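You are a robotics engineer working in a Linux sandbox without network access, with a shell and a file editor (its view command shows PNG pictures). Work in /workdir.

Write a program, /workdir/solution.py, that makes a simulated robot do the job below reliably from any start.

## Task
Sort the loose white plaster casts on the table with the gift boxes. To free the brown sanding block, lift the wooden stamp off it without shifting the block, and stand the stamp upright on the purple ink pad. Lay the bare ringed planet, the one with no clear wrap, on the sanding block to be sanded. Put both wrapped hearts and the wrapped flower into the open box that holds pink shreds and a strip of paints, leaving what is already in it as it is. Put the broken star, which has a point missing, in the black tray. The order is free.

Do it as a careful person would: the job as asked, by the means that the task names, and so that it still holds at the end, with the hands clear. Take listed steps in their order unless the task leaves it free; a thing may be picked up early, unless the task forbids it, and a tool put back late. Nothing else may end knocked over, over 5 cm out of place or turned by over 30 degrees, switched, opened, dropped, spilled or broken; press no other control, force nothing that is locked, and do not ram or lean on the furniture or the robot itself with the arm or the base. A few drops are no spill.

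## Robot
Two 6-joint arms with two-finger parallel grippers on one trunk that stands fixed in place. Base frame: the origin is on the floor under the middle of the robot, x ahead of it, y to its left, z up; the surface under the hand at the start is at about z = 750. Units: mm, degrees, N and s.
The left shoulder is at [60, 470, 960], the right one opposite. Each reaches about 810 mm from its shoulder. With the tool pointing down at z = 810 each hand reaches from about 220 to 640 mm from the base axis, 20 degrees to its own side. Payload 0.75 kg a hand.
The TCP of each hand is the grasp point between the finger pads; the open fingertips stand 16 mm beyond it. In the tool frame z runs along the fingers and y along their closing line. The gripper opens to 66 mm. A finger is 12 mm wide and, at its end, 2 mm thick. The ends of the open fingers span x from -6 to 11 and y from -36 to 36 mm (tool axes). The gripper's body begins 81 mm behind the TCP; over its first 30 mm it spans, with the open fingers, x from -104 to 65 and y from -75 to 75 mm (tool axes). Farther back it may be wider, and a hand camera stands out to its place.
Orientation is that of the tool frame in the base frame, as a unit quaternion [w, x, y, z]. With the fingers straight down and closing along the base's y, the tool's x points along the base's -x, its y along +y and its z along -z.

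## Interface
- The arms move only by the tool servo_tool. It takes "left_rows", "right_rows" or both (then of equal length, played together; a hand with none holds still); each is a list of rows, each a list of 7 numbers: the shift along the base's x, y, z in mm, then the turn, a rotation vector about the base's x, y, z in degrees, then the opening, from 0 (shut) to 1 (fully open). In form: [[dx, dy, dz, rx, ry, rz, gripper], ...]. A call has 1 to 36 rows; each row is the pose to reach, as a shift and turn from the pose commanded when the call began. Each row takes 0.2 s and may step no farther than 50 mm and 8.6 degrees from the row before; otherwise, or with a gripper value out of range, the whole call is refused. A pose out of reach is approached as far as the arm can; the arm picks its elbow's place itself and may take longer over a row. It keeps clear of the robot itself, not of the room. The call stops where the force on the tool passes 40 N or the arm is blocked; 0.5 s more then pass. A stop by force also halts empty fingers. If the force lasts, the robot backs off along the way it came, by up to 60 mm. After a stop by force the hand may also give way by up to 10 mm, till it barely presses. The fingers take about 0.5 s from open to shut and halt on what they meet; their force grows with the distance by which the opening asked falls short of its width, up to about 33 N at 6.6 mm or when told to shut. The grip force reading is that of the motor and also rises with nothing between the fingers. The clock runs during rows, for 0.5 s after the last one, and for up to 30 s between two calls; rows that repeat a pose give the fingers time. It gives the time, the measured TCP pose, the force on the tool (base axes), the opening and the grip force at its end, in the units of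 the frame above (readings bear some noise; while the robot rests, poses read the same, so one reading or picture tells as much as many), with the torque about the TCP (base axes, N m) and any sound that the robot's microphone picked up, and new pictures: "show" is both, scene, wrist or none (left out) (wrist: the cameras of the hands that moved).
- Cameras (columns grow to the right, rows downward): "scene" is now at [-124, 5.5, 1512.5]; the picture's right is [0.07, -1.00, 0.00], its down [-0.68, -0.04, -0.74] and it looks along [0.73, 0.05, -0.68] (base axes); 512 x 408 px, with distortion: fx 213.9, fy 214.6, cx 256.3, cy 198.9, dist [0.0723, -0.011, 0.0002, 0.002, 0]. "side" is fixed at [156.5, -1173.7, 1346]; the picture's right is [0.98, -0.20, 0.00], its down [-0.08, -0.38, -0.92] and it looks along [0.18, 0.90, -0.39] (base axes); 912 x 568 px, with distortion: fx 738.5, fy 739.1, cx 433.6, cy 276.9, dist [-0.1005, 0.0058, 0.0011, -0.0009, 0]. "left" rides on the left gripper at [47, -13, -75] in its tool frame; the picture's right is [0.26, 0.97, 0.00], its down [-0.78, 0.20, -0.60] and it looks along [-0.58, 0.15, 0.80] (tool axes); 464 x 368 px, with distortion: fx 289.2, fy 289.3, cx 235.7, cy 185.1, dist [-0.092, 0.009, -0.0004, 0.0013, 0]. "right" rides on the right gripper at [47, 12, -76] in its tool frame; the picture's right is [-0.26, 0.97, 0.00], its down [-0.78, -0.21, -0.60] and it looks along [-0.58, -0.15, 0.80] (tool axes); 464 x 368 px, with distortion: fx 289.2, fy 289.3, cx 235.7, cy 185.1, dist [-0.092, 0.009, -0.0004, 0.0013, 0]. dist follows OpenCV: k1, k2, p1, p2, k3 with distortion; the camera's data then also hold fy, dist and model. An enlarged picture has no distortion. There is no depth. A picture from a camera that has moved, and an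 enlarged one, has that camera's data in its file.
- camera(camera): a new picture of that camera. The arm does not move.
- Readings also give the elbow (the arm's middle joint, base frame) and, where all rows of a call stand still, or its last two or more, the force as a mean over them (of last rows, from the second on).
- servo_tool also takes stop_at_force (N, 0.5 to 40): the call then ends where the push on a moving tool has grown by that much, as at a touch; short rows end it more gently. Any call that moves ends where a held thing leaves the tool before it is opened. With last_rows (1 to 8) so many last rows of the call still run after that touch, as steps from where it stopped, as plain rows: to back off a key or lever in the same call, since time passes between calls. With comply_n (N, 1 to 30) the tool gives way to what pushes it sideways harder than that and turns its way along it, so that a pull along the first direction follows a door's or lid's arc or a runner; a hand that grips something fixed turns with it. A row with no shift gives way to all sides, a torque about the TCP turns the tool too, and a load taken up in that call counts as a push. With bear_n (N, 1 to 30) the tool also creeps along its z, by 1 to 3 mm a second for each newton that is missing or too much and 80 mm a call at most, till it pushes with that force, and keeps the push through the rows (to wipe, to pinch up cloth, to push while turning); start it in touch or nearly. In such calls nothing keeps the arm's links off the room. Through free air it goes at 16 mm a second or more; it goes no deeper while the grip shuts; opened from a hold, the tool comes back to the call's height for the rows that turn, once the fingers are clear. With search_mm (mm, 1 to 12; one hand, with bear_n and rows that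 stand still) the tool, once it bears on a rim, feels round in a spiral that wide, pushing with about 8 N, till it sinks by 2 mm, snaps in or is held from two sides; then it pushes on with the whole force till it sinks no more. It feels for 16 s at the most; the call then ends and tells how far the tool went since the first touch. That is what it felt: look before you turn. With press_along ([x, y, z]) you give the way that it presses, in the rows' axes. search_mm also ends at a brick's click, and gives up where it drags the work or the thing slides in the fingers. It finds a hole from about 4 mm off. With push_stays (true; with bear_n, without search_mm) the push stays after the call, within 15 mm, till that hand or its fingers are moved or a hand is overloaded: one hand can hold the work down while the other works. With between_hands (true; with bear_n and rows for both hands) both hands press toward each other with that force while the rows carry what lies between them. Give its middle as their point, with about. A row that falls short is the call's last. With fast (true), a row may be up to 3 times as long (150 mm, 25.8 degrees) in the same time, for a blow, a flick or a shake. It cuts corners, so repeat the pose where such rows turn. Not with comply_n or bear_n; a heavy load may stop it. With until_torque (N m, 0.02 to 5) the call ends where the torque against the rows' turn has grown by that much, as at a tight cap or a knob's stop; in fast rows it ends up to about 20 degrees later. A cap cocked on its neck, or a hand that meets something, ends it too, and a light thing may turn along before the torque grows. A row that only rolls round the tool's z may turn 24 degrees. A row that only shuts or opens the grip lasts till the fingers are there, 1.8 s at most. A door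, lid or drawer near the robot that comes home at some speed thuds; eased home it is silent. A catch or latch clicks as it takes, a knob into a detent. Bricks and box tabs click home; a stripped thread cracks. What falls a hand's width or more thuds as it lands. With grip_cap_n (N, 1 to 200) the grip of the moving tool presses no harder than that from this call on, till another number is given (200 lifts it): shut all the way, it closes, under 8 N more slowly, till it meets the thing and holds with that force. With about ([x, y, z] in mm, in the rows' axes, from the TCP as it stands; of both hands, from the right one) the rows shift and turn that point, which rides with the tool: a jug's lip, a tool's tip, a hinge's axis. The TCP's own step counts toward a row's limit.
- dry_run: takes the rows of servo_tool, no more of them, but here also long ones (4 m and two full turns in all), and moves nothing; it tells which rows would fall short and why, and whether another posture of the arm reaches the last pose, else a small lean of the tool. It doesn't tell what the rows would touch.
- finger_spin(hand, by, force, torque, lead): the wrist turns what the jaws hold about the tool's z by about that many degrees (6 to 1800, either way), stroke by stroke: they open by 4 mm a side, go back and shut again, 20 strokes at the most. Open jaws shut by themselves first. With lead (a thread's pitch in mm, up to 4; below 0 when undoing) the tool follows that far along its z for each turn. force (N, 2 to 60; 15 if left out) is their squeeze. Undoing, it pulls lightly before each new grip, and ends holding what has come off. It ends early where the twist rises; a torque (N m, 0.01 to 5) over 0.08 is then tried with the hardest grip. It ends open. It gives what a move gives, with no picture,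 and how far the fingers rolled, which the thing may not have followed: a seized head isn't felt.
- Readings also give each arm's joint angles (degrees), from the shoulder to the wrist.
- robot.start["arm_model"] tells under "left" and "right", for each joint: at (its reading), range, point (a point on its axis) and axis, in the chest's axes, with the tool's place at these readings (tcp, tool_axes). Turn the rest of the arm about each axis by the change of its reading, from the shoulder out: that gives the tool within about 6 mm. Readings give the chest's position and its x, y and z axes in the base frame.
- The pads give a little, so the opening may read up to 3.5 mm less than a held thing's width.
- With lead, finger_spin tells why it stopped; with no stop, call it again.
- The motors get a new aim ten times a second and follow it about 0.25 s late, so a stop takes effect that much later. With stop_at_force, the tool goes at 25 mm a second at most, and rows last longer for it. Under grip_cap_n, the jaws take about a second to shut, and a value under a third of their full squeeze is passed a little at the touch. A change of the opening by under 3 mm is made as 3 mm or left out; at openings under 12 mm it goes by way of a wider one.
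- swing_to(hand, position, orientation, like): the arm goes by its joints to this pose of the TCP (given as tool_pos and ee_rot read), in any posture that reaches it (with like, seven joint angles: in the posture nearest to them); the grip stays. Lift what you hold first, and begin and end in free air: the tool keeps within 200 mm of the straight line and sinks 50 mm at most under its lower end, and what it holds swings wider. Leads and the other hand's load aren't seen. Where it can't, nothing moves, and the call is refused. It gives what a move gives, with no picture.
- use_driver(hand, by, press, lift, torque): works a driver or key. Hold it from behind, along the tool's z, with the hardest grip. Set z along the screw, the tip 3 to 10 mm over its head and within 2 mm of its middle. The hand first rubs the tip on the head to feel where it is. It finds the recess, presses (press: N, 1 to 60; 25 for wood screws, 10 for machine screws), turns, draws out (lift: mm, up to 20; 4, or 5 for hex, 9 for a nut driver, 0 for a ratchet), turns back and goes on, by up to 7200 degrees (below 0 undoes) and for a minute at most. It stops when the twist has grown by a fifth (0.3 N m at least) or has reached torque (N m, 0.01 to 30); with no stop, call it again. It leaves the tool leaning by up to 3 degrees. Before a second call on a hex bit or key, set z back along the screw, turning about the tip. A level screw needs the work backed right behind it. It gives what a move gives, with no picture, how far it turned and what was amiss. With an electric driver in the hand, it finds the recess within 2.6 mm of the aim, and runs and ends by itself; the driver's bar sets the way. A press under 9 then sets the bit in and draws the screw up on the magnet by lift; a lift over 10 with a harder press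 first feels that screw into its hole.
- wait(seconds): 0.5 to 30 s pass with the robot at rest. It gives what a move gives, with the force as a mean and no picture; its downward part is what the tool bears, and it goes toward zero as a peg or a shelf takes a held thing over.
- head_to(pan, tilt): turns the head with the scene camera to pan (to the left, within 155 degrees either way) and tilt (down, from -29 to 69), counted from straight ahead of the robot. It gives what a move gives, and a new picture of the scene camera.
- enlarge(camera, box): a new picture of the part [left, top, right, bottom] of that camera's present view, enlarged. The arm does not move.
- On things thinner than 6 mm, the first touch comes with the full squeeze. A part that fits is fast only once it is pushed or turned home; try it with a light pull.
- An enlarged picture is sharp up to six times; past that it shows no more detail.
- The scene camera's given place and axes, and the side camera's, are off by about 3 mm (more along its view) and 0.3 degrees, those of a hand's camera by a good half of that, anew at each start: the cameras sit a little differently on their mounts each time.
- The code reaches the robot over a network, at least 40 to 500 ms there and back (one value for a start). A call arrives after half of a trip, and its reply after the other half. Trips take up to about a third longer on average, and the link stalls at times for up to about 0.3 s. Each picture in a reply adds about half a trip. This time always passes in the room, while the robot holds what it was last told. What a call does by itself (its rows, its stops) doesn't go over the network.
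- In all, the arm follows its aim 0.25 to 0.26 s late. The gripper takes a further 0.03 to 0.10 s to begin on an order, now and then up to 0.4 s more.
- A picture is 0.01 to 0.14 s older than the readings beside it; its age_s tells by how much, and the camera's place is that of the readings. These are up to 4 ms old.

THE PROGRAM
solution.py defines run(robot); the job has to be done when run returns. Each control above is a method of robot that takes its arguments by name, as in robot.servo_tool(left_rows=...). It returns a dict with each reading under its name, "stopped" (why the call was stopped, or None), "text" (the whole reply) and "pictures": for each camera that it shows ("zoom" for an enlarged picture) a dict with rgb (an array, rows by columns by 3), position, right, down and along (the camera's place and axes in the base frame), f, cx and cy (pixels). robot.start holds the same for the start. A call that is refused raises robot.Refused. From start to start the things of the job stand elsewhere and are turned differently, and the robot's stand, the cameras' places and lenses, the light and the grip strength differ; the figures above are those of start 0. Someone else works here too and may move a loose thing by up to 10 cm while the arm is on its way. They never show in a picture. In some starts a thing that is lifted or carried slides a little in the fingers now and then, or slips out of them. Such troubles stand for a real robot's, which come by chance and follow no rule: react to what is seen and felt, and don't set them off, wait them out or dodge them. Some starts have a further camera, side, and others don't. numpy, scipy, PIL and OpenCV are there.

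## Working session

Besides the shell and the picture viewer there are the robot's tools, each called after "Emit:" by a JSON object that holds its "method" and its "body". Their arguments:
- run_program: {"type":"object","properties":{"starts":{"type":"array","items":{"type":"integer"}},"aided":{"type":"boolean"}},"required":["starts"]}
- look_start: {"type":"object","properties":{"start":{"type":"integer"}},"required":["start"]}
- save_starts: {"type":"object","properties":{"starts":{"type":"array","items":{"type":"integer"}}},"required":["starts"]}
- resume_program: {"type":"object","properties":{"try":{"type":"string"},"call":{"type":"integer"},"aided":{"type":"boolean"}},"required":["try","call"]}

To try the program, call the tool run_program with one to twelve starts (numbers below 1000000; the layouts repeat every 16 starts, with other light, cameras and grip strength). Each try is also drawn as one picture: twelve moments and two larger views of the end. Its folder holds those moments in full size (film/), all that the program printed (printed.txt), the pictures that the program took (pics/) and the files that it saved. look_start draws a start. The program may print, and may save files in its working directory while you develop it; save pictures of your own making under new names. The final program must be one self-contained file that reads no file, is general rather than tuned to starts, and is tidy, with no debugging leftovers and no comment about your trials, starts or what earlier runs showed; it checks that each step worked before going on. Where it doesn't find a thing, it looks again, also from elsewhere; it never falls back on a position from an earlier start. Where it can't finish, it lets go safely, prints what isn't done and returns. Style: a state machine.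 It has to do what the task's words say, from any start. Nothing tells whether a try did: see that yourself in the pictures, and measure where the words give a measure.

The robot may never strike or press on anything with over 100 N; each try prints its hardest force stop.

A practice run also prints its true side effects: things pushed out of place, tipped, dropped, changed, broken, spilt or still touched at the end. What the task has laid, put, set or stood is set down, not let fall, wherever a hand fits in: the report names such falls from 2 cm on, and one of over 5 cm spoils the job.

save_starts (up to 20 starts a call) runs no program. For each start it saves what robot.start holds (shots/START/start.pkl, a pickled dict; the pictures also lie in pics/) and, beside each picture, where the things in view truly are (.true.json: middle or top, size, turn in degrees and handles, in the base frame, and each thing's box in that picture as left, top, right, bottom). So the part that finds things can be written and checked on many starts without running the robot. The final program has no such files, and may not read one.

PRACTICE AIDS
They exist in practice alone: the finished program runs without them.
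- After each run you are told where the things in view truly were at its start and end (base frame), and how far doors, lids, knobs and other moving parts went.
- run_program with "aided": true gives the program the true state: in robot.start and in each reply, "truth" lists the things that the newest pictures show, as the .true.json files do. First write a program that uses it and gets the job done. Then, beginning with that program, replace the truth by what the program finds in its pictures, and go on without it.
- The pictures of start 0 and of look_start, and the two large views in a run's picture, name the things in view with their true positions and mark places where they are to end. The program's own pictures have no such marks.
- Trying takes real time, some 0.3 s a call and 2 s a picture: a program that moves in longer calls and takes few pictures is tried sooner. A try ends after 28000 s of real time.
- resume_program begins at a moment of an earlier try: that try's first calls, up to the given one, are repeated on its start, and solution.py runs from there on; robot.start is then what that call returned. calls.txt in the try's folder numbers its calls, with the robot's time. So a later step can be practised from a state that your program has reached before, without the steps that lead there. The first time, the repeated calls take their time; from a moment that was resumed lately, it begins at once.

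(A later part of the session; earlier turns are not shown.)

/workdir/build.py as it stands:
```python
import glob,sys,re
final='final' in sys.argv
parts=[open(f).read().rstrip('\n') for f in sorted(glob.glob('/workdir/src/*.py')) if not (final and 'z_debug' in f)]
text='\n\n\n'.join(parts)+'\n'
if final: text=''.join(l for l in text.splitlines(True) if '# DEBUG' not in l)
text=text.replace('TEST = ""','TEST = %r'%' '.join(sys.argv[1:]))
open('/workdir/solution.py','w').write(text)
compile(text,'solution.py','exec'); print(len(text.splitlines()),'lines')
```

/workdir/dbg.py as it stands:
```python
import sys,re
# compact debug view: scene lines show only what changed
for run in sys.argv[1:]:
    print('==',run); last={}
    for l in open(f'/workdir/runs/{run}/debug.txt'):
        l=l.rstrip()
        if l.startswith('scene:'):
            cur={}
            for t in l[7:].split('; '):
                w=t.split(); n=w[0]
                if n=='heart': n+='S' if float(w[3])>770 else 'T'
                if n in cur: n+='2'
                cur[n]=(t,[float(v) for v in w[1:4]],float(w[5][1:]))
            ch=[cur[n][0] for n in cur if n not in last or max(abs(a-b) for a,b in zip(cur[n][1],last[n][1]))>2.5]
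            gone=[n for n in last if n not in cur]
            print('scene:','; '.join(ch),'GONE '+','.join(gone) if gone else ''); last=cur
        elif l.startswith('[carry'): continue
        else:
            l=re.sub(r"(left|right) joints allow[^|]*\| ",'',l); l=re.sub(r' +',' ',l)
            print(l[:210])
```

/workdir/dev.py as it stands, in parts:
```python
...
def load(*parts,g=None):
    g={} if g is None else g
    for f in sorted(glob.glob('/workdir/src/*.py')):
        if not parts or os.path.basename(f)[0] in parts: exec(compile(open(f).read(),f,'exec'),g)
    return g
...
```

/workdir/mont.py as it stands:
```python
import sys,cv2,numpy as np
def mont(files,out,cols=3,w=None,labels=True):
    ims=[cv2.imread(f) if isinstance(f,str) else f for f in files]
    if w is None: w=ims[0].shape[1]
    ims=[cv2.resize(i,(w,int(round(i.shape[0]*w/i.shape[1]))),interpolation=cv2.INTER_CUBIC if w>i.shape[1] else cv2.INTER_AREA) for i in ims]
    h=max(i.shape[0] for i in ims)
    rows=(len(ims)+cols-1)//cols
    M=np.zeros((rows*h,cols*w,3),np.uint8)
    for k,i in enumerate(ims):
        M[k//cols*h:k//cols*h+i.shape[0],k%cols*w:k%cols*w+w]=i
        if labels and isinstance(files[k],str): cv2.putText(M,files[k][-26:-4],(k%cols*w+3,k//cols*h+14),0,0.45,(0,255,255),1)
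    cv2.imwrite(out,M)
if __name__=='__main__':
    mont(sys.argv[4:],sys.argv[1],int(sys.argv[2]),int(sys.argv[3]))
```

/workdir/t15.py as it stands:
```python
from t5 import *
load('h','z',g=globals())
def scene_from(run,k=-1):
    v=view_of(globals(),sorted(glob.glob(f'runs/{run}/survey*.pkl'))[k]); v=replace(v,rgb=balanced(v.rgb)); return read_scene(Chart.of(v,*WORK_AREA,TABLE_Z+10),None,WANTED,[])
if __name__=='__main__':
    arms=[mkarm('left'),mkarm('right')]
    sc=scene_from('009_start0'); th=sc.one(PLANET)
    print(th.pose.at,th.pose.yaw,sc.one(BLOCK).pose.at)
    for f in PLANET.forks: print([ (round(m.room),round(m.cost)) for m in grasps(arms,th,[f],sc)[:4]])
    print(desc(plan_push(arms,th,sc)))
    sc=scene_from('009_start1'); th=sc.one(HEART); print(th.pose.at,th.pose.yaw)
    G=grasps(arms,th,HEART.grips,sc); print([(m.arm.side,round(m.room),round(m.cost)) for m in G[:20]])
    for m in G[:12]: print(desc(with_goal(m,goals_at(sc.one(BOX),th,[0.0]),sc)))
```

```bash
cd /workdir; python3 dbg.py 031_start143 031_start145 031_start141 | grep -v " cal " | grep -v "choose\|eased\|shut miss" | cut -c1-230
```

```text
== 031_start143
scene: box 379 185 750 y2 s0.91; block 411 -162 750 y-90 s0.81; pad 406 -70 750 y0 s0.76; sponge 410 16 750 y-90 s0.77; tray 526 -312 750 y90 s0.77; stamp 410 -162 781 y-85 s0.62; star 428 -316 750 y5 s0.78; flower 386 449 750 y-3
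MOVE heart: right y56 l28 q5=30 room10 turn-10 up32 bk37 tip9 slot -63.0 cost41 to [365.7 122. 790. ]
 look heart shift [4.5 2.5] turn -4 score 0.63 pics 5 call 39
 down miss [ 0.1 2.2 2.1 0.2 -0. 0.1] gap 66.1 f 7
 carried miss [-0.5 1. -0.2 -0.3 0. -0.2] gap 55.2 f 1
 look open box shift [4.7 8.9] turn 0 score 1.00 pics 5 call 44
 feel 19.3/6 18.2/7 14.7/6 13.2/6 11.7/7 11.7/8 11.6/9 11.5/10 11.5/12 touch
 set miss [ 1.9 3.4 1.5 1.2 -0.3 -0.1] gap 55.2 f 12
scene: sponge 416 20 750 y85 s0.80 GONE heartS
 gains {-63.0: 0.63, 63.0: -0.02, 0.0: 0.0}
MOVE stamp: right y60 l4 q5=56 room10 turn-90 up16 bk0 tip0 slot None cost6 to [406.7 -69.6 764.5]
 look stamp shift [ 1.5 -3. ] turn -3 score 0.59 pics 6 call 67
 down miss [ 0.4 1.1 0. 0.2 -0.1 0. ] gap 59.1 f 6
 carried miss [-1.5 -0.1 -1.7 -0.1 0.4 0.2] gap 24.1 f -1
 look ink pad shift [ 4. -1.] turn -1 score 0.85 pics 6 call 72
 feel 17.3/6 14.0/6 12.5/5 10.1/4 9.7/7 9.3/9 9.1/10 9.1/11 9.0/12 touch
 set miss [ 1.9 0.7 -1. 0.7 -0.5 0. ] gap 24.1 f 12
scene: stamp 411 -70 764 y1 s0.67 
MOVE broken star: right y-175 l0 q5=42 room12 turn0 up32 bk0 tip0 slot None cost5 to [ 525.7 -312.4 754. ]
 look broken star shift [ 1.5 -0.5] turn -1 score 0.84 pics 7 call 94
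 feel 12.3/5 10.7/7 10.6/11 touch
 down miss [ 0.1 0.7 1.6 -0. -0.3 0. ] gap 62.7 f 11
 carried miss [-1.7 0.1 -0.2 -0.1 0. -0.3] gap 41.4 f 1
 look black tray shift [ 2. -2.5] turn -1 score 0.82 pics 8 call 102
 feel 15.9/5 13.7/7 12.3/4 11.1/7 10.8/10 10.8/11 10.8/12 touch
 set miss [ 1.6 0.2 0.8 0.4 -0.4 0. ] gap 41.4 f 12
scene: star 527 -315 754 y6 s0.76 
MOVE PRE planet: right y-87 l-20 q5=37 room6 turn0 PUSH slot None cost24 to [ 410.9 -276. 750. ]
 look planet shift [0. 1.] turn 4 score 0.75 pics 9 call 123
 fork miss [ 0.2 -0.4 2.6 0.2 -0. -0.1] gap 66.1 f 6
 pushed miss [ 0.5 -0.7 3.4 0.1 0.1 -0.2] gap 54.0 f -9
scene: planet 411 -276 750 y4 s0.84 
MOVE planet: right y18 l8 q5=31 room9 turn50 up16 bk0 tip0 slot None cost6 to [ 409.5 -163.7 781. ]
 look planet shift [-0.5 -1. ] turn 0 score 0.91 pics 10 call 139
 feel 12.7/6 10.6/5 9.0/8 9.0/11 8.8/15 touch
 down miss [ 0.6 0.7 -0.2 0.1 -0.1 0.5] gap 61.6 f 15
 carried miss [-1.2 -0.2 0.4 -0.3 -0. -0.1] gap 44.0 f 2
 look sanding block shift [1. 0.] turn -1 score 0.51 pics 11 call 149
 feel 16.9/5 14.8/6 12.7/4 10.9/6 10.7/8 10.6/10 10.4/14 touch
 set miss [ 2. 2.1 0.4 0.6 -0.4 -0.1] gap 44.0 f 14
scene: planet 410 -159 781 y54 s0.64 
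MOVE flower: left y-150 l-4 q5=31 room18 turn-10 up32 bk14 tip9 slot 63.0 cost18 to [362.5 245. 790. ]
 look flower shift [0.5 1. ] turn 3 score 0.69 pics 4 call 170
 feel 13.2/6 11.1/8 9.3/12 touch
 down miss [-0.7 -1.3 0.3 0.1 -0.2 0.4] gap 66.1 f 12
 carried miss [-0.5 -2.1 -1. -0.2 -0.1 0.5] gap 53.2 f 1
 look open box shift [ 9.1 10. ] turn 0 score 1.00 pics 4 call 179
TROUBLE the open box isn't where it was call 179
[recover call 179 t 356]
 carried miss [-0.5 -1.9 -0.8 -0.1 -0.2 -0. ] gap 53.2 f -0
 feel 16.3/7 15.1/6 13.0/6 10.7/9 10.6/15 touch
 set miss [-0.4 -0.4 0.6 0. -0.1 0.4] gap 53.2 f 15
scene: flower 386 452 750 y-28 s0.76 
MOVE flower: left y92 l16 q5=42 room11 turn-70 up24 bk0 tip0 slot 63.0 cost20 to [362.5 245. 790. ]
 look flower shift [1. 1.] turn -3 score 0.63 pics 5 call 199
 feel 12.2/6 10.4/7 9.0/10 8.9/16 touch
 down miss [-0.1 -0.2 -0.1 0. -0.3 -0.1] gap 66.1 f 16
 carried miss [-1.1 0.7 0.3 -0.2 0.2 0.5] gap 42.6 f 2
 look open box shift [0. 0.] turn 0 score 1.00 pics 5 call 210
 feel 19.7/10 17.7/10 14.1/8 12.8/10 11.9/10 11.0/12 9.9/13 9.1/16 touch
 set miss [ 0.8 -2.1 -0.9 -0.6 -0.8 -0.3] gap 42.6 f 16
scene:  GONE flower
 gains {63.0: 0.36, 0.0: -0.02}
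MOVE PRE heart: left y135 l-36 q5=26 room22 turn30 up16 bk0 tip0 slot None cost26 to [394. 438.5 750. ]
 look heart shift [3.5 0.5] turn 0 score 0.66 pics 6 call 232
 feel 13.3/7 11.0/8 9.6/8 9.2/11 9.0/11 8.7/17 touch
 down miss [ 3.2 -1.7 -0.3 -0.4 -1. -0.2] gap 65.2 f 17
 !! call 242 time_s: 500.4 | stopped in row 3 (left hand): the held thing left the tool; the commanded pose is now the measured one stopped in row 3 (left hand): the held thing left the tool; the commanded pose
TROUBLE the left arm was stopped: stopped in row 3 (left hand): the held thing left the tool; the commanded pose is now the measured one call 242
[recover call 242 t 500]
scene: heart 417 360 750 y-73 s0.61 
MOVE PRE heart: left y-34 l40 q5=29 room27 turn0 up16 bk0 tip0 slot None cost28 to [394. 405. 750.]
 look heart shift [0.5 1.5] turn 6 score 0.67 pics 7 call 254
 feel 12.1/10 10.7/10 9.1/13 9.2/14 9.0/23 touch
 down miss [ 1.5 -0.4 -0. -0.1 -0.2 0.4] gap 65.5 f 23
 carried miss [ 0. 0.7 -0.2 0.1 0.2 -0.2] gap 54.6 f -11
 feel 16.0/9 14.6/10 13.0/9 10.8/9 10.5/14 10.3/17 touch
 set miss [ 2.1 -0.6 0.3 -0.3 -0.5 0.3] gap 54.6 f 17
scene: heart 393 404 750 y-79 s0.72 
MOVE heart: left y-125 l-12 q5=34 room10 turn-30 up24 bk28 tip0 slot 0.0 cost29 to [364. 185. 790.]
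 look heart shift [0.5 2. ] turn -1 score 0.65 pics 8 call 283
 feel 12.1/7 10.3/7 9.9/12 9.9/21 touch
 down miss [-0.5 -0.6 0.9 -0. -0.1 0.2] gap 66.1 f 21
 carried miss [-0.3 -1.5 -1.5 -0.2 0.1 0.3] gap 54.3 f 1
 look open box shift [8.4 7.9] turn 0 score 1.00 pics 8 call 293
 feel 18.2/7 17.9/8 17.7/12 17.4/14 touch
 set miss [ 1.8 -2.4 7.4 -0.4 -0.6 0. ] gap 54.3 f 14
scene:  GONE heartT
 gains {0.0: 0.69}
[finish call 307 t 645]
== 031_start145
scene: box 381 80 750 y2 s0.87; block 417 -270 750 y-90 s0.77; pad 412 -177 750 y0 s0.88; sponge 415 -90 750 y-90 s0.75; tray 537 -422 750 y-90 s0.62; stamp 415 -269 781 y89 s0.61; flower 395 396 750 y-3 s0.79; star 402 -468 750 y
MOVE heart: right y-140 l-20 q5=27 room8 turn-70 up32 bk51 tip0 slot -63.0 cost44 to [367.9 19.2 790. ]
 look heart shift [ 2.5 -0.5] turn -3 score 0.76 pics 5 call 40
 down miss [ 0.8 0.5 3.1 0.1 -0.2 0.1] gap 66.0 f 7
 carried miss [-0.7 -0.2 -0.7 0.4 0.2 0.1] gap 55.5 f -0
 look open box shift [ 5.8 -2.7] turn 0 score 1.00 pics 5 call 45
 feel 16.7/5 15.8/4 13.3/6 13.0/8 12.9/9 12.1/10 11.8/11 11.5/11 touch
 set miss [ 2.1 0.7 1.5 0.7 -0.4 0.5] gap 55.5 f 11
scene:  GONE heartS
 gains {-63.0: 0.49, 63.0: -0.01, 0.0: 0.01}
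MOVE stamp: right y60 l8 q5=41 room9 turn-90 up16 bk0 tip0 slot None cost6 to [ 412.1 -176.9 764.5]
 look stamp shift [ 1. -3.] turn -3 score 0.55 pics 6 call 66
 down miss [-0.6 -0. -0.3 0. 0. -0. ] gap 60.3 f 3
 carried miss [ 0.4 -0.9 -0.6 -0.3 0.1 -0. ] gap 24.3 f -0
 look ink pad shift [ 2.5 -3. ] turn 4 score 0.76 pics 6 call 71
 feel 16.2/5 14.2/5 12.7/5 10.0/4 9.7/6 9.5/8 9.1/11 9.0/12 touch
 set miss [ 1.9 -1.1 -1. 0.4 -0.8 -0.4] gap 24.3 f 12
scene: stamp 414 -179 764 y1 s0.60 
MOVE broken star: right y53 l-4 q5=33 room36 turn-20 up32 bk0 tip0 slot None cost5 to [ 537. -422.3 754. ]
 look broken star shift [-0.5 -0.5] turn -2 score 0.84 pics 7 call 92
 feel 11.8/7 11.5/15 touch
 down miss [-0.6 -0.4 2.5 -0.3 -0. -0.6] gap 62.1 f 15
 carried miss [ 0.6 0.5 -0.5 0.1 -0.1 0.1] gap 41.4 f 3
 look black tray shift [-2. -1.] turn -1 score 0.85 pics 8 call 99
 feel 16.6/5 13.8/4 12.8/5 10.7/7 10.5/10 10.4/13 touch
 set miss [ 0.1 -0.3 0.4 0. -0.4 -0.4] gap 41.4 f 13
scene: star 536 -422 754 y-147 s0.74 
MOVE PRE planet: right y93 l20 q5=34 room4 turn0 PUSH slot None cost21 to [ 417.9 -384.5 750. ]
 look planet shift [-1.5 -0.5] turn 5 score 0.68 pics 9 call 118
 fork miss [-2.2 1.6 2.3 0.1 -0.2 0.2] gap 66.0 f 5
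 pushed miss [-1.5 -0.3 2.8 -0.1 -0.2 0.5] gap 54.0 f -9
scene: planet 419 -379 750 y2 s0.81 
MOVE planet: right y-12 l-32 q5=73 room9 turn-80 up16 bk0 tip0 slot None cost8 to [ 415.8 -269.6 781. ]
 look planet shift [ 1.5 -0.5] turn 0 score 0.97 pics 10 call 134
 feel 12.6/5 9.8/5 8.1/5 7.8/9 7.7/10 7.6/16 touch
 down miss [ 0.5 0.1 -1.4 0.2 -0.1 0. ] gap 62.1 f 16
 carried miss [ 0.2 0.4 -0.5 0.2 -0.1 -0.1] gap 43.8 f -8
 look sanding block shift [ 5. -3.] turn 1 score 0.72 pics 10 call 145
 feel 16.0/5 14.1/5 12.5/6 12.0/8 12.0/11 11.7/14 touch
 set miss [ 1.5 0.3 1.7 0.7 -0.6 0. ] gap 43.8 f 14
scene: planet 419 -267 781 y-78 s0.70 
MOVE flower: left y57 l20 q5=34 room13 turn-40 up24 bk0 tip0 slot 63.0 cost18 to [364.7 139.2 790. ]
 look flower shift [1. 0.] turn -3 score 0.62 pics 5 call 164
 feel 12.5/9 12.6/15 touch
 down miss [-0. 0.4 3.6 -0. -0.2 -0. ] gap 64.8 f 15
 carried miss [-0.9 0.1 -1.3 0.1 -0.1 0.1] gap 52.5 f 1
 look open box shift [0. 0.] turn 0 score 1.00 pics 5 call 172
 feel 16.5/5 14.5/6 12.5/6 10.2/6 10.0/8 9.9/9 9.7/13 touch
 set miss [ 1.5 -0.4 -0.3 -0.3 -0.5 -0.1] gap 52.5 f 13
scene:  GONE flower
 gains {63.0: 0.56, 0.0: -0.02}
MOVE heart: left y150 l-40 q5=26 room8 turn30 up24 bk0 tip0 slot 0.0 cost35 to [366.3 79.2 790. ]
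 look heart shift [1.5 1. ] turn -5 score 0.57 pics 6 call 194
TROUBLE the left arm can't follow a straight line there call 194
[recover call 194 t 419]
scene:  
MOVE PRE heart: left y-44 l40 q5=25 room19 turn0 up16 bk0 tip0 slot None cost32 to [396.3 295. 750. ]
 look heart shift [-0.5 1.5] turn -6 score 0.85 pics 7 call 206
 feel 12.9/8 10.4/8 9.4/11 9.4/16 touch
 down miss [ 0.7 -0.9 0.4 0.2 -0.1 -0.3] gap 66.0 f 16
 carried miss [ 0.5 -0.3 0. 0. -0.1 -0.2] gap 55.8 f -12
 feel 16.6/9 14.5/9 12.8/8 11.6/8 10.7/12 10.6/14 touch
 set miss [ 2.2 -0.8 0.6 -0.2 -0.5 0.1] gap 55.8 f 14
scene: heart 397 295 750 y99 s0.66 
MOVE heart: left y-127 l-16 q5=40 room11 turn-40 up24 bk20 tip0 slot 0.0 cost16 to [366.3 79.2 790. ]
 look heart shift [0. 1.5] turn 0 score 0.66 pics 8 call 234
 feel 11.1/6 9.9/6 9.8/10 9.7/14 touch
 down miss [-0.1 0.6 0.7 -0. 0. 0.1] gap 65.4 f 14
 carried miss [-0.3 0.4 -0.4 0.1 0. 0.3] gap 54.3 f 1
 look open box shift [8.1 4.1] turn 0 score 1.00 pics 8 call 244
 feel 17.9/6 15.8/6 14.8/7 14.8/9 14.6/10 13.9/12 touch
 set miss [ 2.7 -1.1 3.9 -0.7 -0.6 0.2] gap 54.3 f 12
scene:  GONE heartT
 gains {0.0: 0.61}
[finish call 260 t 582]
== 031_start141
scene: box 377 171 750 y2 s0.90; block 411 -175 750 y-90 s0.82; pad 406 -82 750 y0 s0.89; sponge 409 3 750 y-90 s0.79; tray 526 -326 750 y-90 s0.85; stamp 408 -174 781 y86 s0.59; flower 372 403 750 y9 s0.80; star 400 -432 750 y74 
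MOVE heart: right y55 l28 q5=23 room10 turn-10 up32 bk38 tip0 slot -63.0 cost45 to [364. 107.7 790. ]
 look heart shift [ 0. -1.] turn -2 score 0.69 pics 5 call 39
 down miss [-1. -1.3 0.3 0.1 -0. -0. ] gap 65.9 f 4
 carried miss [ 0.1 -1.6 -0.8 0.1 0.1 -0.2] gap 56.1 f 2
 look open box shift [-1.1 -2.5] turn 0 score 1.00 pics 5 call 44
 feel 19.1/6 18.7/7 18.0/8 17.3/9 16.2/9 15.9/10 15.3/10 14.9/10 14.4/11 touch
 set miss [ 0.5 3.4 4.4 1.2 -1.2 0.8] gap 55.2 f 11
scene:  GONE heartS
 gains {-63.0: 0.59, 63.0: -0.01, 0.0: -0.05}
MOVE stamp: right y56 l4 q5=50 room10 turn-80 up16 bk0 tip0 slot None cost5 to [406.2 -82.5 764.5]
 look stamp shift [ 1. -3.] turn -13 score 0.55 pics 6 call 66
TROUBLE the stamp isn't where it was call 66
[recover call 66 t 125]
scene:  
MOVE stamp: right y25 l12 q5=39 room37 turn-70 up16 bk0 tip0 slot None cost8 to [406.2 -82.5 764.5]
 look stamp shift [ 1.5 -2. ] turn 5 score 0.70 pics 7 call 75
 down miss [ 0.1 0.1 -0.2 -0.2 -0. -0.1] gap 59.2 f 3
 carried miss [-0.6 1. 0.1 -0.1 0.2 -0.1] gap 25.0 f -2
 look ink pad shift [ 3. -1.] turn -2 score 0.78 pics 7 call 80
 feel 16.1/6 14.0/5 12.5/3 10.1/6 8.7/4 6.6/5 6.2/7 6.1/9 5.9/14 touch
 set miss [ 1.4 1.3 -4.1 0.4 -0.7 0.3] gap 25.0 f 14
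scene: stamp 409 -86 764 y15 s0.67 
MOVE broken star: right y74 l-4 q5=33 room33 turn-40 up32 bk0 tip0 slot None cost5 to [ 526.2 -325.7 754. ]
 look broken star shift [ 1. -2.5] turn 1 score 0.91 pics 8 call 102
 feel 12.8/6 10.3/6 8.8/6 6.8/9 6.6/12 touch
 down miss [-0.3 -0.1 -2.4 -0. 0. -0. ] gap 62.6 f 12
TROUBLE the fingers missed the broken star call 110
[recover call 110 t 196]
scene: star 418 -343 750 y74 s0.71 
MOVE broken star: right y-106 l-8 q5=28 room9 turn-30 up32 bk0 tip0 slot None cost7 to [ 526.2 -325.7 754. ]
 look broken star shift [ 1. -1.] turn 1 score 0.89 pics 9 call 121
 feel 13.1/5 10.7/6 9.5/12 touch
 down miss [ 0.4 0.3 0.5 0.2 -0.2 0.3] gap 61.7 f 12
 carried miss [-0.7 -1.3 0.3 -0.1 -0.2 -0.1] gap 41.4 f 2
 look black tray shift [0.5 0. ] turn 1 score 0.91 pics 10 call 129
 feel 16.7/6 14.3/5 12.4/6 11.6/7 11.2/10 11.1/9 10.7/11 touch
 set miss [ 0.5 0.6 0.7 0.3 -0.5 0.3] gap 41.4 f 11
scene: star 526 -325 754 y43 s0.69 
MOVE PRE planet: right y-87 l-20 q5=30 room4 turn0 PUSH slot None cost25 to [ 409.9 -288.5 750. ]
 look planet shift [1.5 0.5] turn 5 score 0.71 pics 11 call 149
 fork miss [ 0. 0.2 3.4 0.1 -0. 0.2] gap 65.9 f 6
 pushed miss [0.1 0.9 4.7 0.1 0. 0.3] gap 54.0 f -8
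scene: planet 413 -287 750 y-4 s0.86 
MOVE planet: right y162 l20 q5=58 room9 turn-80 up16 bk0 tip0 slot None cost7 to [ 410.5 -177.3 781. ]
 look planet shift [ 3. -2.] turn 0 score 0.88 pics 12 call 165
 feel 11.9/5 10.0/5 8.4/5 7.8/11 7.8/14 touch
 down miss [-0.2 0.6 -1.2 0.1 -0.3 0.1] gap 62.2 f 14
 carried miss [ 0.1 -0.8 -0.1 0.3 0.1 0.3] gap 43.9 f -8
 look sanding block shift [ 0. -1.5] turn 1 score 0.57 pics 13 call 175
 feel 16.4/6 14.6/5 13.8/7 13.4/8 13.2/12 touch
 set miss [ 1.1 2.3 3.2 0.7 -0.3 0.2] gap 43.0 f 12
scene: planet 408 -174 781 y-79 s0.79 
MOVE flower: left y69 l12 q5=33 room10 turn-60 up32 bk0 tip9 slot 63.0 cost16 to [360.3 230.6 790. ]
 look flower shift [ 2.5 -1. ] turn 0 score 0.47 pics 4 call 195
 feel 12.4/6 10.5/6 8.7/7 7.8/11 7.6/16 touch
 down miss [ 1.3 0.7 -1.4 -0.2 -0.3 0.1] gap 65.1 f 16
 carried miss [-1.2 1. -1. 0.2 0.2 0.1] gap 52.5 f 0
 look open box shift [0. 0.] turn 0 score 1.00 pics 4 call 205
 feel 16.8/5 13.6/6 13.2/5 10.6/7 9.0/8 8.8/12 touch
 set miss [ 1.4 0.5 -1.2 -0.3 -0.1 -0.2] gap 52.5 f 12
scene:  GONE flower
 gains {63.0: 0.69, 0.0: 0.02}
MOVE PRE heart: left y135 l-36 q5=24 room18 turn0 up16 bk0 tip0 slot None cost27 to [392.1 421. 750. ]
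 look heart shift [3. 1.] turn 0 score 0.64 pics 5 call 224
 feel 12.9/8 12.0/7 11.8/12 touch
 down miss [ 0.6 -0.6 2.8 0.1 -0.3 -0.1] gap 65.3 f 12
 carried miss [-0.6 0.4 0.8 -0.1 -0. -0.2] gap 54.4 f -8
 feel 15.9/8 13.7/8 12.1/7 12.0/8 11.6/12 touch
 set miss [ 1.1 -0.6 1.6 0.1 -0.1 -0.2] gap 54.4 f 12
scene: heart 394 423 750 y-90 s0.77 
MOVE heart: left y-136 l-8 q5=29 room11 turn-20 up32 bk31 tip9 slot 0.0 cost28 to [362.1 170.6 790. ]
 look heart shift [0.5 1.5] turn 0 score 0.70 pics 6 call 249
 feel 14.0/6 11.5/6 9.1/7 9.0/10 8.9/16 touch
 down miss [-0.2 -0.2 -0.1 -0.1 -0.2 -0.1] gap 65.9 f 16
 carried miss [-1. -0.5 -0.5 0.2 0.1 0.1] gap 54.4 f 0
 look open box shift [1.8 2. ] turn 0 score 1.00 pics 6 call 260
 feel 18.1/5 16.4/8 15.6/9 15.4/11 14.9/14 touch
 set miss [ 1.9 -0.6 4.9 -0.3 -0.5 0.2] gap 54.4 f 14
scene:  GONE heartT
 gains {0.0: 0.59}
[finish call 275 t 516]
```

```bash
cd /workdir && cat > x6.py <<'E'
import numpy as np, cv2
def run(robot):
    s=robot.start
    print(s['text'][:900] if 'text' in s else s.keys())
    side='right' if s['right_tool_pos'][2]<s['left_tool_pos'][2] else 'left'
    p=np.array(s[side+'_tool_pos'],float)+[0,0,30]
    for cam in ('scene','side'):
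        try: r=robot.camera(camera=cam)
        except robot.Refused: continue
        c=r['pictures'][cam]; d=p-np.array(c['position']); z=d@c['along']; u=c['cx']+c['f']*(d@c['right'])/z; v=c['cy']+c['f']*(d@c['down'])/z
        h=c['f']*150/z
        r=robot.enlarge(camera=cam,box=[int(u-h),int(v-.8*h),int(u+h),int(v+.8*h)])
        cv2.imwrite(f'z_{cam}.png',r['pictures']['zoom']['rgb'][...,::-1])
        for t in r.get('truth',[]):
            if any(k in t['name'] for k in ('heart','sample','flower','sponge')): print(t)
E
cp x6.py solution.py; sed -n 36,45p runs/030_start143/calls.txt | tr '\n' ';'; echo; sed -n 36,50p runs/030_start141/calls.txt | tr '\n' ';'
```

```text
36 77.6 s servo_tool;37 80.7 s servo_tool;38 86.3 s servo_tool;39 86.6 s camera;40 89.2 s servo_tool;41 91.4 s servo_tool;42 93.0 s servo_tool;43 98.4 s servo_tool;44 98.7 s camera;45 101.8 s servo_tool;
36 71.6 s servo_tool;37 73.8 s servo_tool;38 79.3 s servo_tool;39 79.5 s camera;40 81.9 s servo_tool;41 84.0 s servo_tool;42 85.5 s servo_tool;43 89.8 s servo_tool;44 92.3 s servo_tool;45 98.8 s servo_tool;46 99.0 s camera;47 99.3 s enlarge;48 99.6 s enlarge;49 99.9 s enlarge;50 100.2 s enlarge;
```

Emit:
{"method": "resume_program", "body": {"try": "030_start143", "call": 43, "aided": true}}

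```text
start 143: the program ran to its end; ended at 100 s after 4 calls; force stops 0; side effects: sample box was pushed out of place; stock heart is still touched; picture: runs/032_start143/film.png
truly, at the start (base frame, mm): stamp middle [414.0, -170.0, 820.0], turned -90.0 degrees; ink pad middle [410.0, -76.0, 757.0], turned 0.0 degrees; wrapped plaster heart middle [413.0, 340.0, 760.0], turned -90.0 degrees; sample box top [382.0, 179.0, 753.0], turned -88.0 degrees; wrapped plaster flower middle [389.0, 441.0, 760.0], turned 91.0 degrees; wrapped plaster heart middle [413.0, 10.0, 793.0], turned -90.0 degrees; plaster planet middle [415.0, -250.0, 761.0], turned 0.0 degrees; sanding block middle [415.0, -170.0, 766.0], turned -90.0 degrees; broken plaster star middle [430.0, -327.0, 759.0], turned 4.0 degrees; black tray top [530.0, -320.0, 754.0], turned -89.0 degrees; sample box tuck flap middle [476.0, 182.0, 928.0], turned to 59.0 degrees (shut 0.0, open 90.0); gift box lid middle [596.0, -134.0, 909.0], turned to -0.0 degrees (shut 0.0, open 150.0); gift box middle [597.0, -118.0, 892.0], turned -2.0 degrees; sponge middle [415.0, 10.0, 767.0]; gift box lid middle [602.0, -92.0, 853.0], turned to -0.0 degrees (shut 0.0, open 150.0); sample box lid middle [456.0, 181.0, 855.0], turned to 115.0 degrees (shut 0.0, open 150.0)
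truly, at the end (base frame, mm): stamp middle [414.0, -170.0, 820.0], turned -90.0 degrees; ink pad middle [410.0, -76.0, 757.0], turned 0.0 degrees; wrapped plaster heart middle [412.0, 374.0, 760.0], turned -76.0 degrees; sample box top [386.0, 237.0, 753.0], turned -94.0 degrees; wrapped plaster flower middle [389.0, 441.0, 760.0], turned 91.0 degrees; wrapped plaster heart middle [361.0, 111.0, 826.0], turned -96.0 degrees; plaster planet middle [415.0, -250.0, 761.0], turned 0.0 degrees; sanding block middle [415.0, -170.0, 766.0], turned -90.0 degrees; broken plaster star middle [430.0, -327.0, 759.0], turned 4.0 degrees; black tray top [530.0, -320.0, 754.0], turned -89.0 degrees; pink paint pot lid middle [407.0, 164.0, 797.0], turned to -0.0 degrees (shut 0.0, open 160.0); wrapped plaster star middle [375.0, 179.0, 779.0], turned -58.0 degrees; orange paint pot lid middle [409.0, 193.0, 796.0], turned to -0.0 degrees (shut 0.0, open 160.0); paper shred middle [428.0, 199.0, 785.0], its own corners [[430.0, 222.0, 787.0], [428.0, 176.0, 788.0], [425.0, 175.0, 784.0], [426.0, 222.0, 784.0]], 100% lying open; sponge middle [419.0, 16.0, 767.0]; green paint pot lid middle [411.0, 221.0, 796.0], turned to -0.0 degrees (shut 0.0, open 160.0)
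truly, parts that move: sample box tuck flap turns from 0 (shut) to 90 (open) degrees: 59 at the start, 59 to 59 on the way, 59 at the end; gift box lid turns from 0 (shut) to 150 (open) degrees: -0 at the start, -0 to -0 on the way, -0 at the end; gift box lid turns from 0 (shut) to 150 (open) degrees: -0 at the start, -0 to -0 on the way, -0 at the end; sample box lid turns from 0 (shut) to 150 (open) degrees: 115 at the start, 115 to 115 on the way, 115 at the end; gift box lid turns from 0 (shut) to 150 (open) degrees: -0 at the start, -0 to -0 on the way, -0 at the end; gift box lid turns from 0 (shut) to 150 (open) degrees: -0 at the start, -0 to -0 on the way, -0 at the end; gift box lid turns from 0 (shut) to 150 (open) degrees: -0 at the start, -0 to -0 on the way, -0 at the end; gift box lid turns from 0 (shut) to 150 (open) degrees: -0 at the start, -0 to -0 on the way, -0 at the end
time_s: 98.4
left_tool_pos: [287.0, 510.4, 1084.4]
left_ee_rot: [-0.015, 0.015, 1.0, -0.023]
left_force: [2.4, -0.6, -0.1]
left_moment: [-0.01, -0.05, -0.02]
left_finger_gap: 66.1
left_grip_force: 0.0
left_joint angles: [-12.0, -22.6, 0.0, 108.1, 2.2, 96.9, -13.5]
left_elbow: [0.9, 457.2, 1259.9]
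right_tool_pos: [375.2, 98.2, 826.1]
right_ee_rot: [0.196, -0.364, 0.905, 0.1]
right_force: [-14.0, -26.6, 0.5]
right_moment: [0.22, -0.15, 0.06]
right_finger_gap: 54.0
right_grip_force: 22.7
right_joint angles: [62.8, 54.0, 0.0, 51.8, -7.7, 49.8, 22.6]
right_elbow: [187.1, -223.0, 1088.2]
right joints allow a turn about the tool's z of: [150.0, -190.0]
chest position: [0.0, -0.0, 960.0]
chest axes: [[1.0, 0.0, 0.0], [0.0, 1.0, 0.0], [0.0, 0.0, 1.0]]
head pan, tilt: [-0.1, 55.0]
{'name': 'wrapped plaster heart', 'centre': [412.0, 374.0, 760.0], 'size': [55.0, 54.0, 20.0], 'yaw': -76.0, 'tilt': 0, 'foot_top_z': [750.0, 771.0]}
{'name': 'sample box', 'top': [386.0, 237.0, 753.0], 'size': [203.0, 98.0], 'yaw': -94.0}
{'name': 'wrapped plaster flower', 'centre': [389.0, 441.0, 760.0], 'size': [60.0, 44.0, 20.0], 'yaw': 91.0, 'tilt': 0, 'foot_top_z': [750.0, 770.0]}
{'name': 'wrapped plaster heart', 'centre': [361.0, 111.0, 826.0], 'size': [55.0, 54.0, 20.0], 'yaw': -96.0, 'tilt': 3, 'foot_top_z': [815.0, 838.0]}
{'name': 'sponge', 'centre': [419.0, 16.0, 767.0], 'corners': [[455.0, 56.0, 755.0], [395.0, 64.0, 779.0], [384.0, -25.0, 779.0], [444.0, -33.0, 755.0]], 'top_z': 783.0}
{'name': 'wrapped plaster heart', 'centre': [412.0, 374.0, 760.0], 'size': [55.0, 54.0, 20.0], 'yaw': -76.0, 'tilt': 0, 'foot_top_z': [750.0, 771.0]}
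{'name': 'sample box', 'top': [386.0, 237.0, 753.0], 'size': [203.0, 98.0], 'yaw': -94.0}
{'name': 'wrapped plaster flower', 'centre': [389.0, 441.0, 760.0], 'size': [60.0, 44.0, 20.0], 'yaw': 91.0, 'tilt': 0, 'foot_top_z': [750.0, 770.0]}
{'name': 'wrapped plaster heart', 'centre': [361.0, 111.0, 826.0], 'size': [55.0, 54.0, 20.0], 'yaw': -96.0, 'tilt': 3, 'foot_top_z': [815.0, 838.0]}
{'name': 'sponge', 'centre': [419.0, 16.0, 767.0], 'corners': [[455.0, 56.0, 755.0], [395.0, 64.0, 779.0], [384.0, -25.0, 779.0], [444.0, -33.0, 755.0]], 'top_z': 783.0}
```

```bash
cd /workdir && python3 mont.py v/a.png 2 900 runs/032_start143/z_scene.png runs/032_start143/z_side.png
```

```text
(no output)
```

View /workdir/v/a.png

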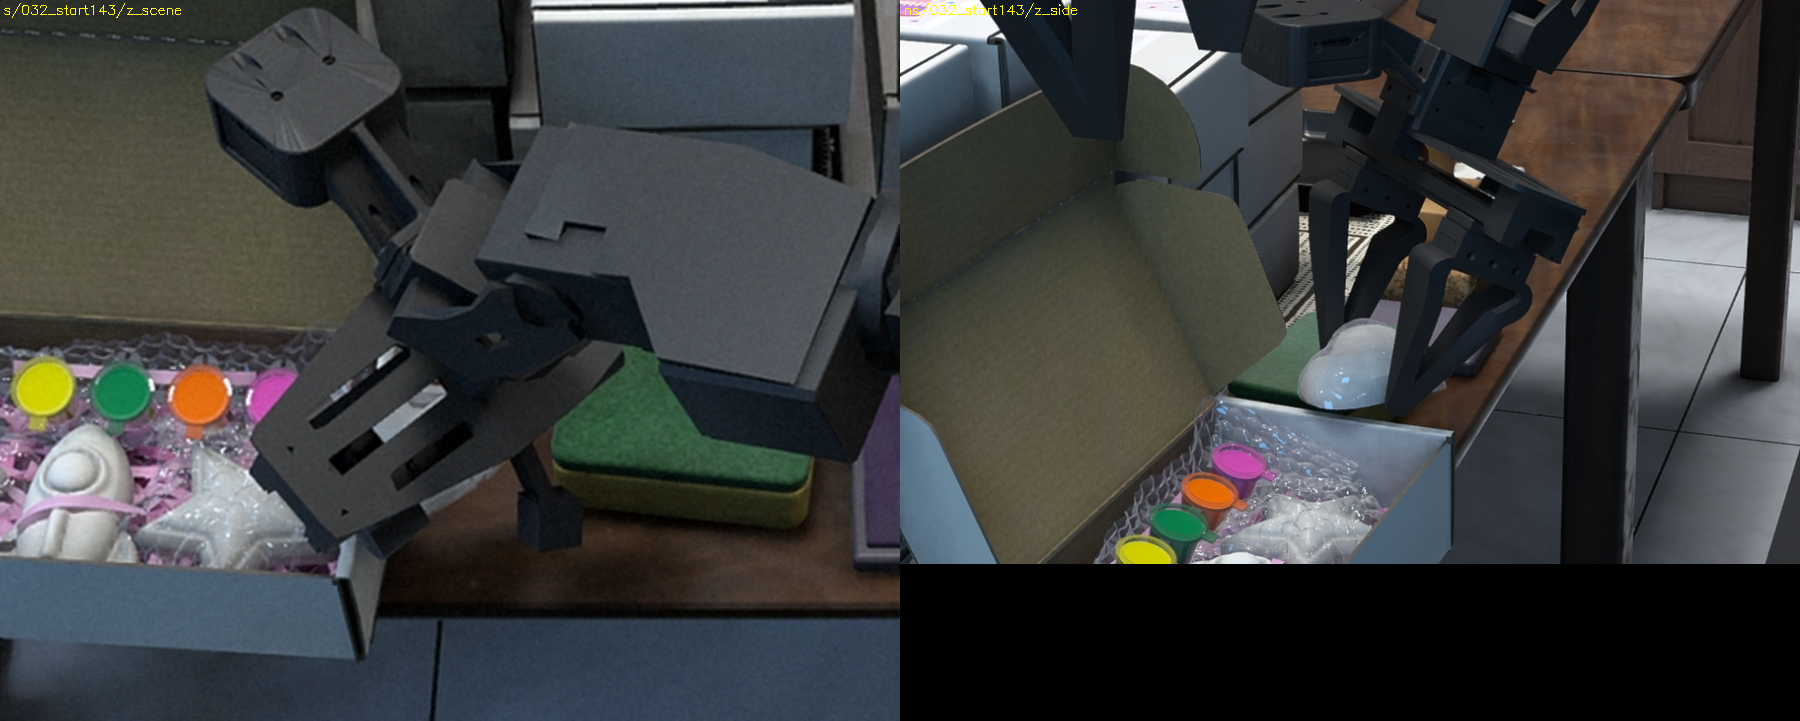

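```bash
cd /workdir && python3 build.py >/dev/null; python3 sv.py 030_start145; ls runs/030_start145/pics | grep -v "zoom\|json\|scene" | tr '\n' ' '; python3 - <<'E'
import cv2
im=cv2.imread('v/a.png'); print(im.shape)
E
```

```text
6 box 381 80 750 y2 s0.87; flower 395 396 750 y-3 s0.79; star 402 -468 750 y-127 s0.76; heart 385 250 750 y95 s0.71; planet 420 -353 750 y-1 s0.69; heart 419 -89 782 y-87 s0.63
75 box 381 80 750 y2 s0.87; flower 395 396 750 y-3 s0.77; star 402 -468 750 y-127 s0.75; heart 385 250 750 y97 s0.70; planet 420 -353 750 y-1 s0.70
105 box 381 80 750 y2 s0.87; flower 395 396 750 y-3 s0.77; star 402 -468 750 y-127 s0.76; planet 420 -353 750 y-3 s0.70; heart 385 250 750 y97 s0.70
133 box 381 80 750 y2 s0.87; flower 395 396 750 y-3 s0.78; star 539 -423 754 y-148 s0.74; planet 420 -353 750 y-3 s0.70; heart 385 250 750 y97 s0.70
151 box 381 80 750 y2 s0.87; planet 421 -377 750 y0 s0.81; flower 395 396 750 y-3 s0.77; star 538 -423 754 y-148 s0.74; heart 385 250 750 y97 s0.70
183 box 381 80 750 y2 s0.87; planet 413 -267 781 y-80 s0.79; flower 395 396 750 y-3 s0.77; star 538 -423 754 y-148 s0.74; heart 385 250 750 y97 s0.70
214 box 381 80 750 y2 s0.87; planet 413 -267 781 y-81 s0.79; star 538 -423 754 y-148 s0.74; heart 385 250 750 y97 s0.70
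231 box 381 80 750 y2 s0.87; planet 413 -267 781 y-80 s0.79; star 538 -423 754 y-148 s0.74; heart 385 250 750 y97 s0.71
261 box 381 80 750 y2 s0.87; planet 413 -267 781 y-80 s0.78; star 538 -423 754 y-148 s0.74; heart 397 297 750 y106 s0.67
292 box 381 80 750 y2 s0.87; planet 413 -267 781 y-81 s0.80; star 538 -423 754 y-148 s0.74
000_left.png 000_right.png 000_side.png 019_left.png 021_left.png 024_left.png 026_left.png 029_left.png 033_right.png 036_right.png 039_right.png 041_right.png 044_right.png 051_right.png 058_right.png 082_right.png 088_right.png 112_right.png 120_right.png 140_right.png 158_right.png 169_right.png 190_left.png 200_left.png 222_left.png 239_left.png 267_left.png 278_left.png (1250, 1600, 3)
```

View /workdir/v/a.png

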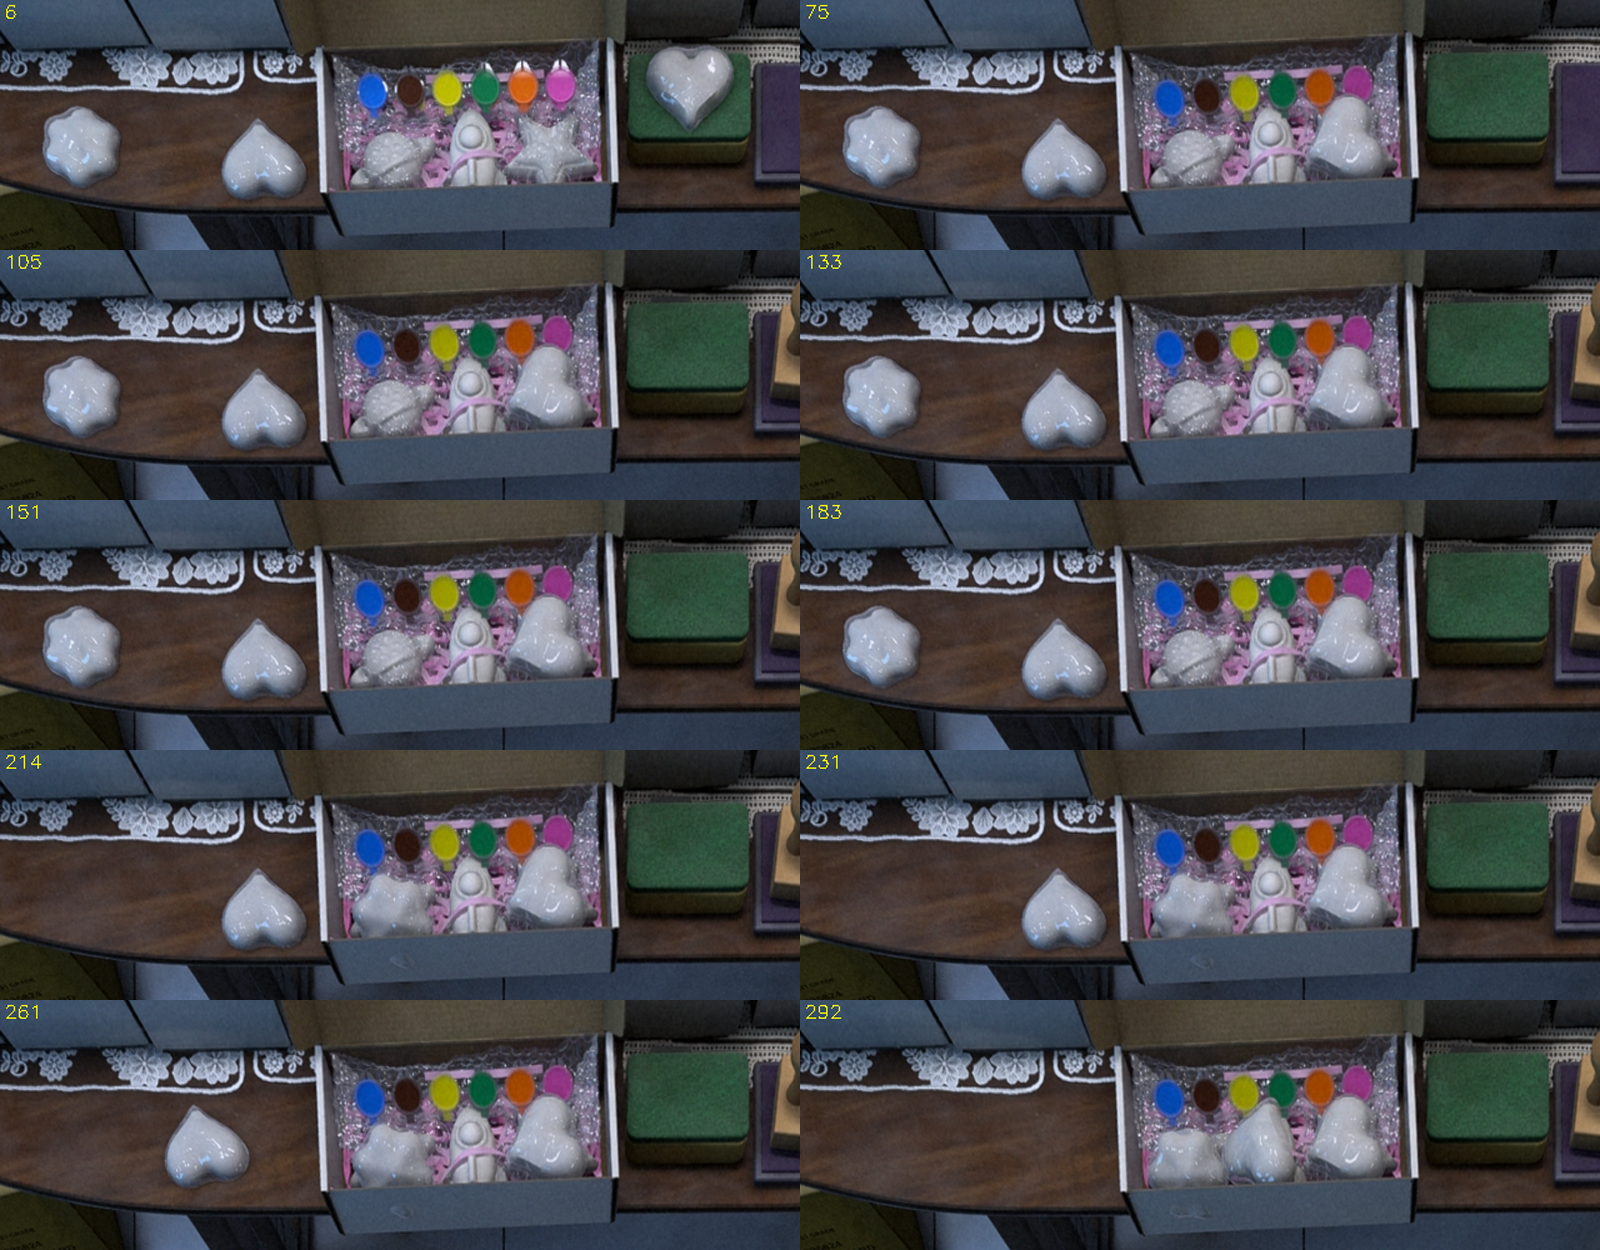

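```bash
cd /workdir && sed -n 40,66p runs/030_start145/calls.txt | tr '\n' ';'; echo; sed -n 225,250p runs/030_start145/calls.txt | tr '\n' ';'; python3 - <<'E'
import json,glob
for f in sorted(glob.glob('shots/1/pics/*.true.json'))[:4]:
    d=json.load(open(f)); d=d if isinstance(d,list) else d.get('things',d)
    for t in d:
        if 'paints' in str(t) or 'sample box\'' in str(t): print(f[-22:],t)
E
sed -i "s/if any(k in t\['name'\] for k in ('heart','sample','flower','sponge')): print(t)/if any(k in t['name'] for k in ('heart','sample','flower','paint','wrapped','rocket')): print({k:v for k,v in t.items() if k in ('name','centre','top','yaw','tilt','foot_top_z','corners')})/; s/print(s\['text'\]\[:900\].*/print(s['right_tool_pos'],s['right_force'],s['left_tool_pos'],s['left_force'],s['right_finger_gap'],s['left_finger_gap'])/" x6.py; cp x6.py solution.py
```

```text
40 96.5 s camera;41 99.2 s servo_tool;42 101.5 s servo_tool;43 103.2 s servo_tool;44 111.0 s servo_tool;45 111.4 s camera;46 114.8 s servo_tool;47 116.2 s servo_tool;48 117.5 s servo_tool;49 118.8 s servo_tool;50 120.2 s servo_tool;51 121.6 s servo_tool;52 122.9 s servo_tool;53 124.2 s servo_tool;54 125.5 s servo_tool;55 127.1 s servo_tool;56 129.9 s servo_tool;57 137.9 s servo_tool;58 138.4 s camera;59 139.2 s enlarge;60 139.8 s enlarge;61 140.4 s enlarge;62 141.0 s enlarge;63 147.0 s servo_tool;64 150.7 s servo_tool;65 151.1 s camera;66 153.8 s servo_tool;
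225 522.5 s enlarge;226 523.1 s enlarge;227 523.7 s enlarge;228 524.3 s enlarge;229 538.7 s servo_tool;230 544.8 s servo_tool;231 545.3 s camera;232 548.0 s servo_tool;233 550.1 s servo_tool;234 551.4 s servo_tool;235 552.7 s servo_tool;236 554.0 s servo_tool;237 555.4 s servo_tool;238 557.4 s servo_tool;239 565.6 s servo_tool;240 567.4 s servo_tool;241 567.8 s camera;242 571.1 s servo_tool;243 572.5 s servo_tool;244 573.9 s servo_tool;245 575.3 s servo_tool;246 576.6 s servo_tool;247 577.9 s servo_tool;248 579.2 s servo_tool;249 580.6 s servo_tool;250 582.3 s servo_tool;ics/000_left.true.json {'name': 'sample box', 'top': [382.0, 79.0, 753.0], 'size': [203.0, 98.0], 'yaw': -88.0}
cs/000_right.true.json {'name': 'sample box', 'top': [382.0, 79.0, 753.0], 'size': [203.0, 98.0], 'yaw': -88.0}
cs/000_scene.true.json {'name': 'sample box', 'top': [382.0, 79.0, 753.0], 'size': [203.0, 98.0], 'yaw': -88.0}
ics/000_side.true.json {'name': 'sample box', 'top': [382.0, 79.0, 753.0], 'size': [203.0, 98.0], 'yaw': -88.0}
```

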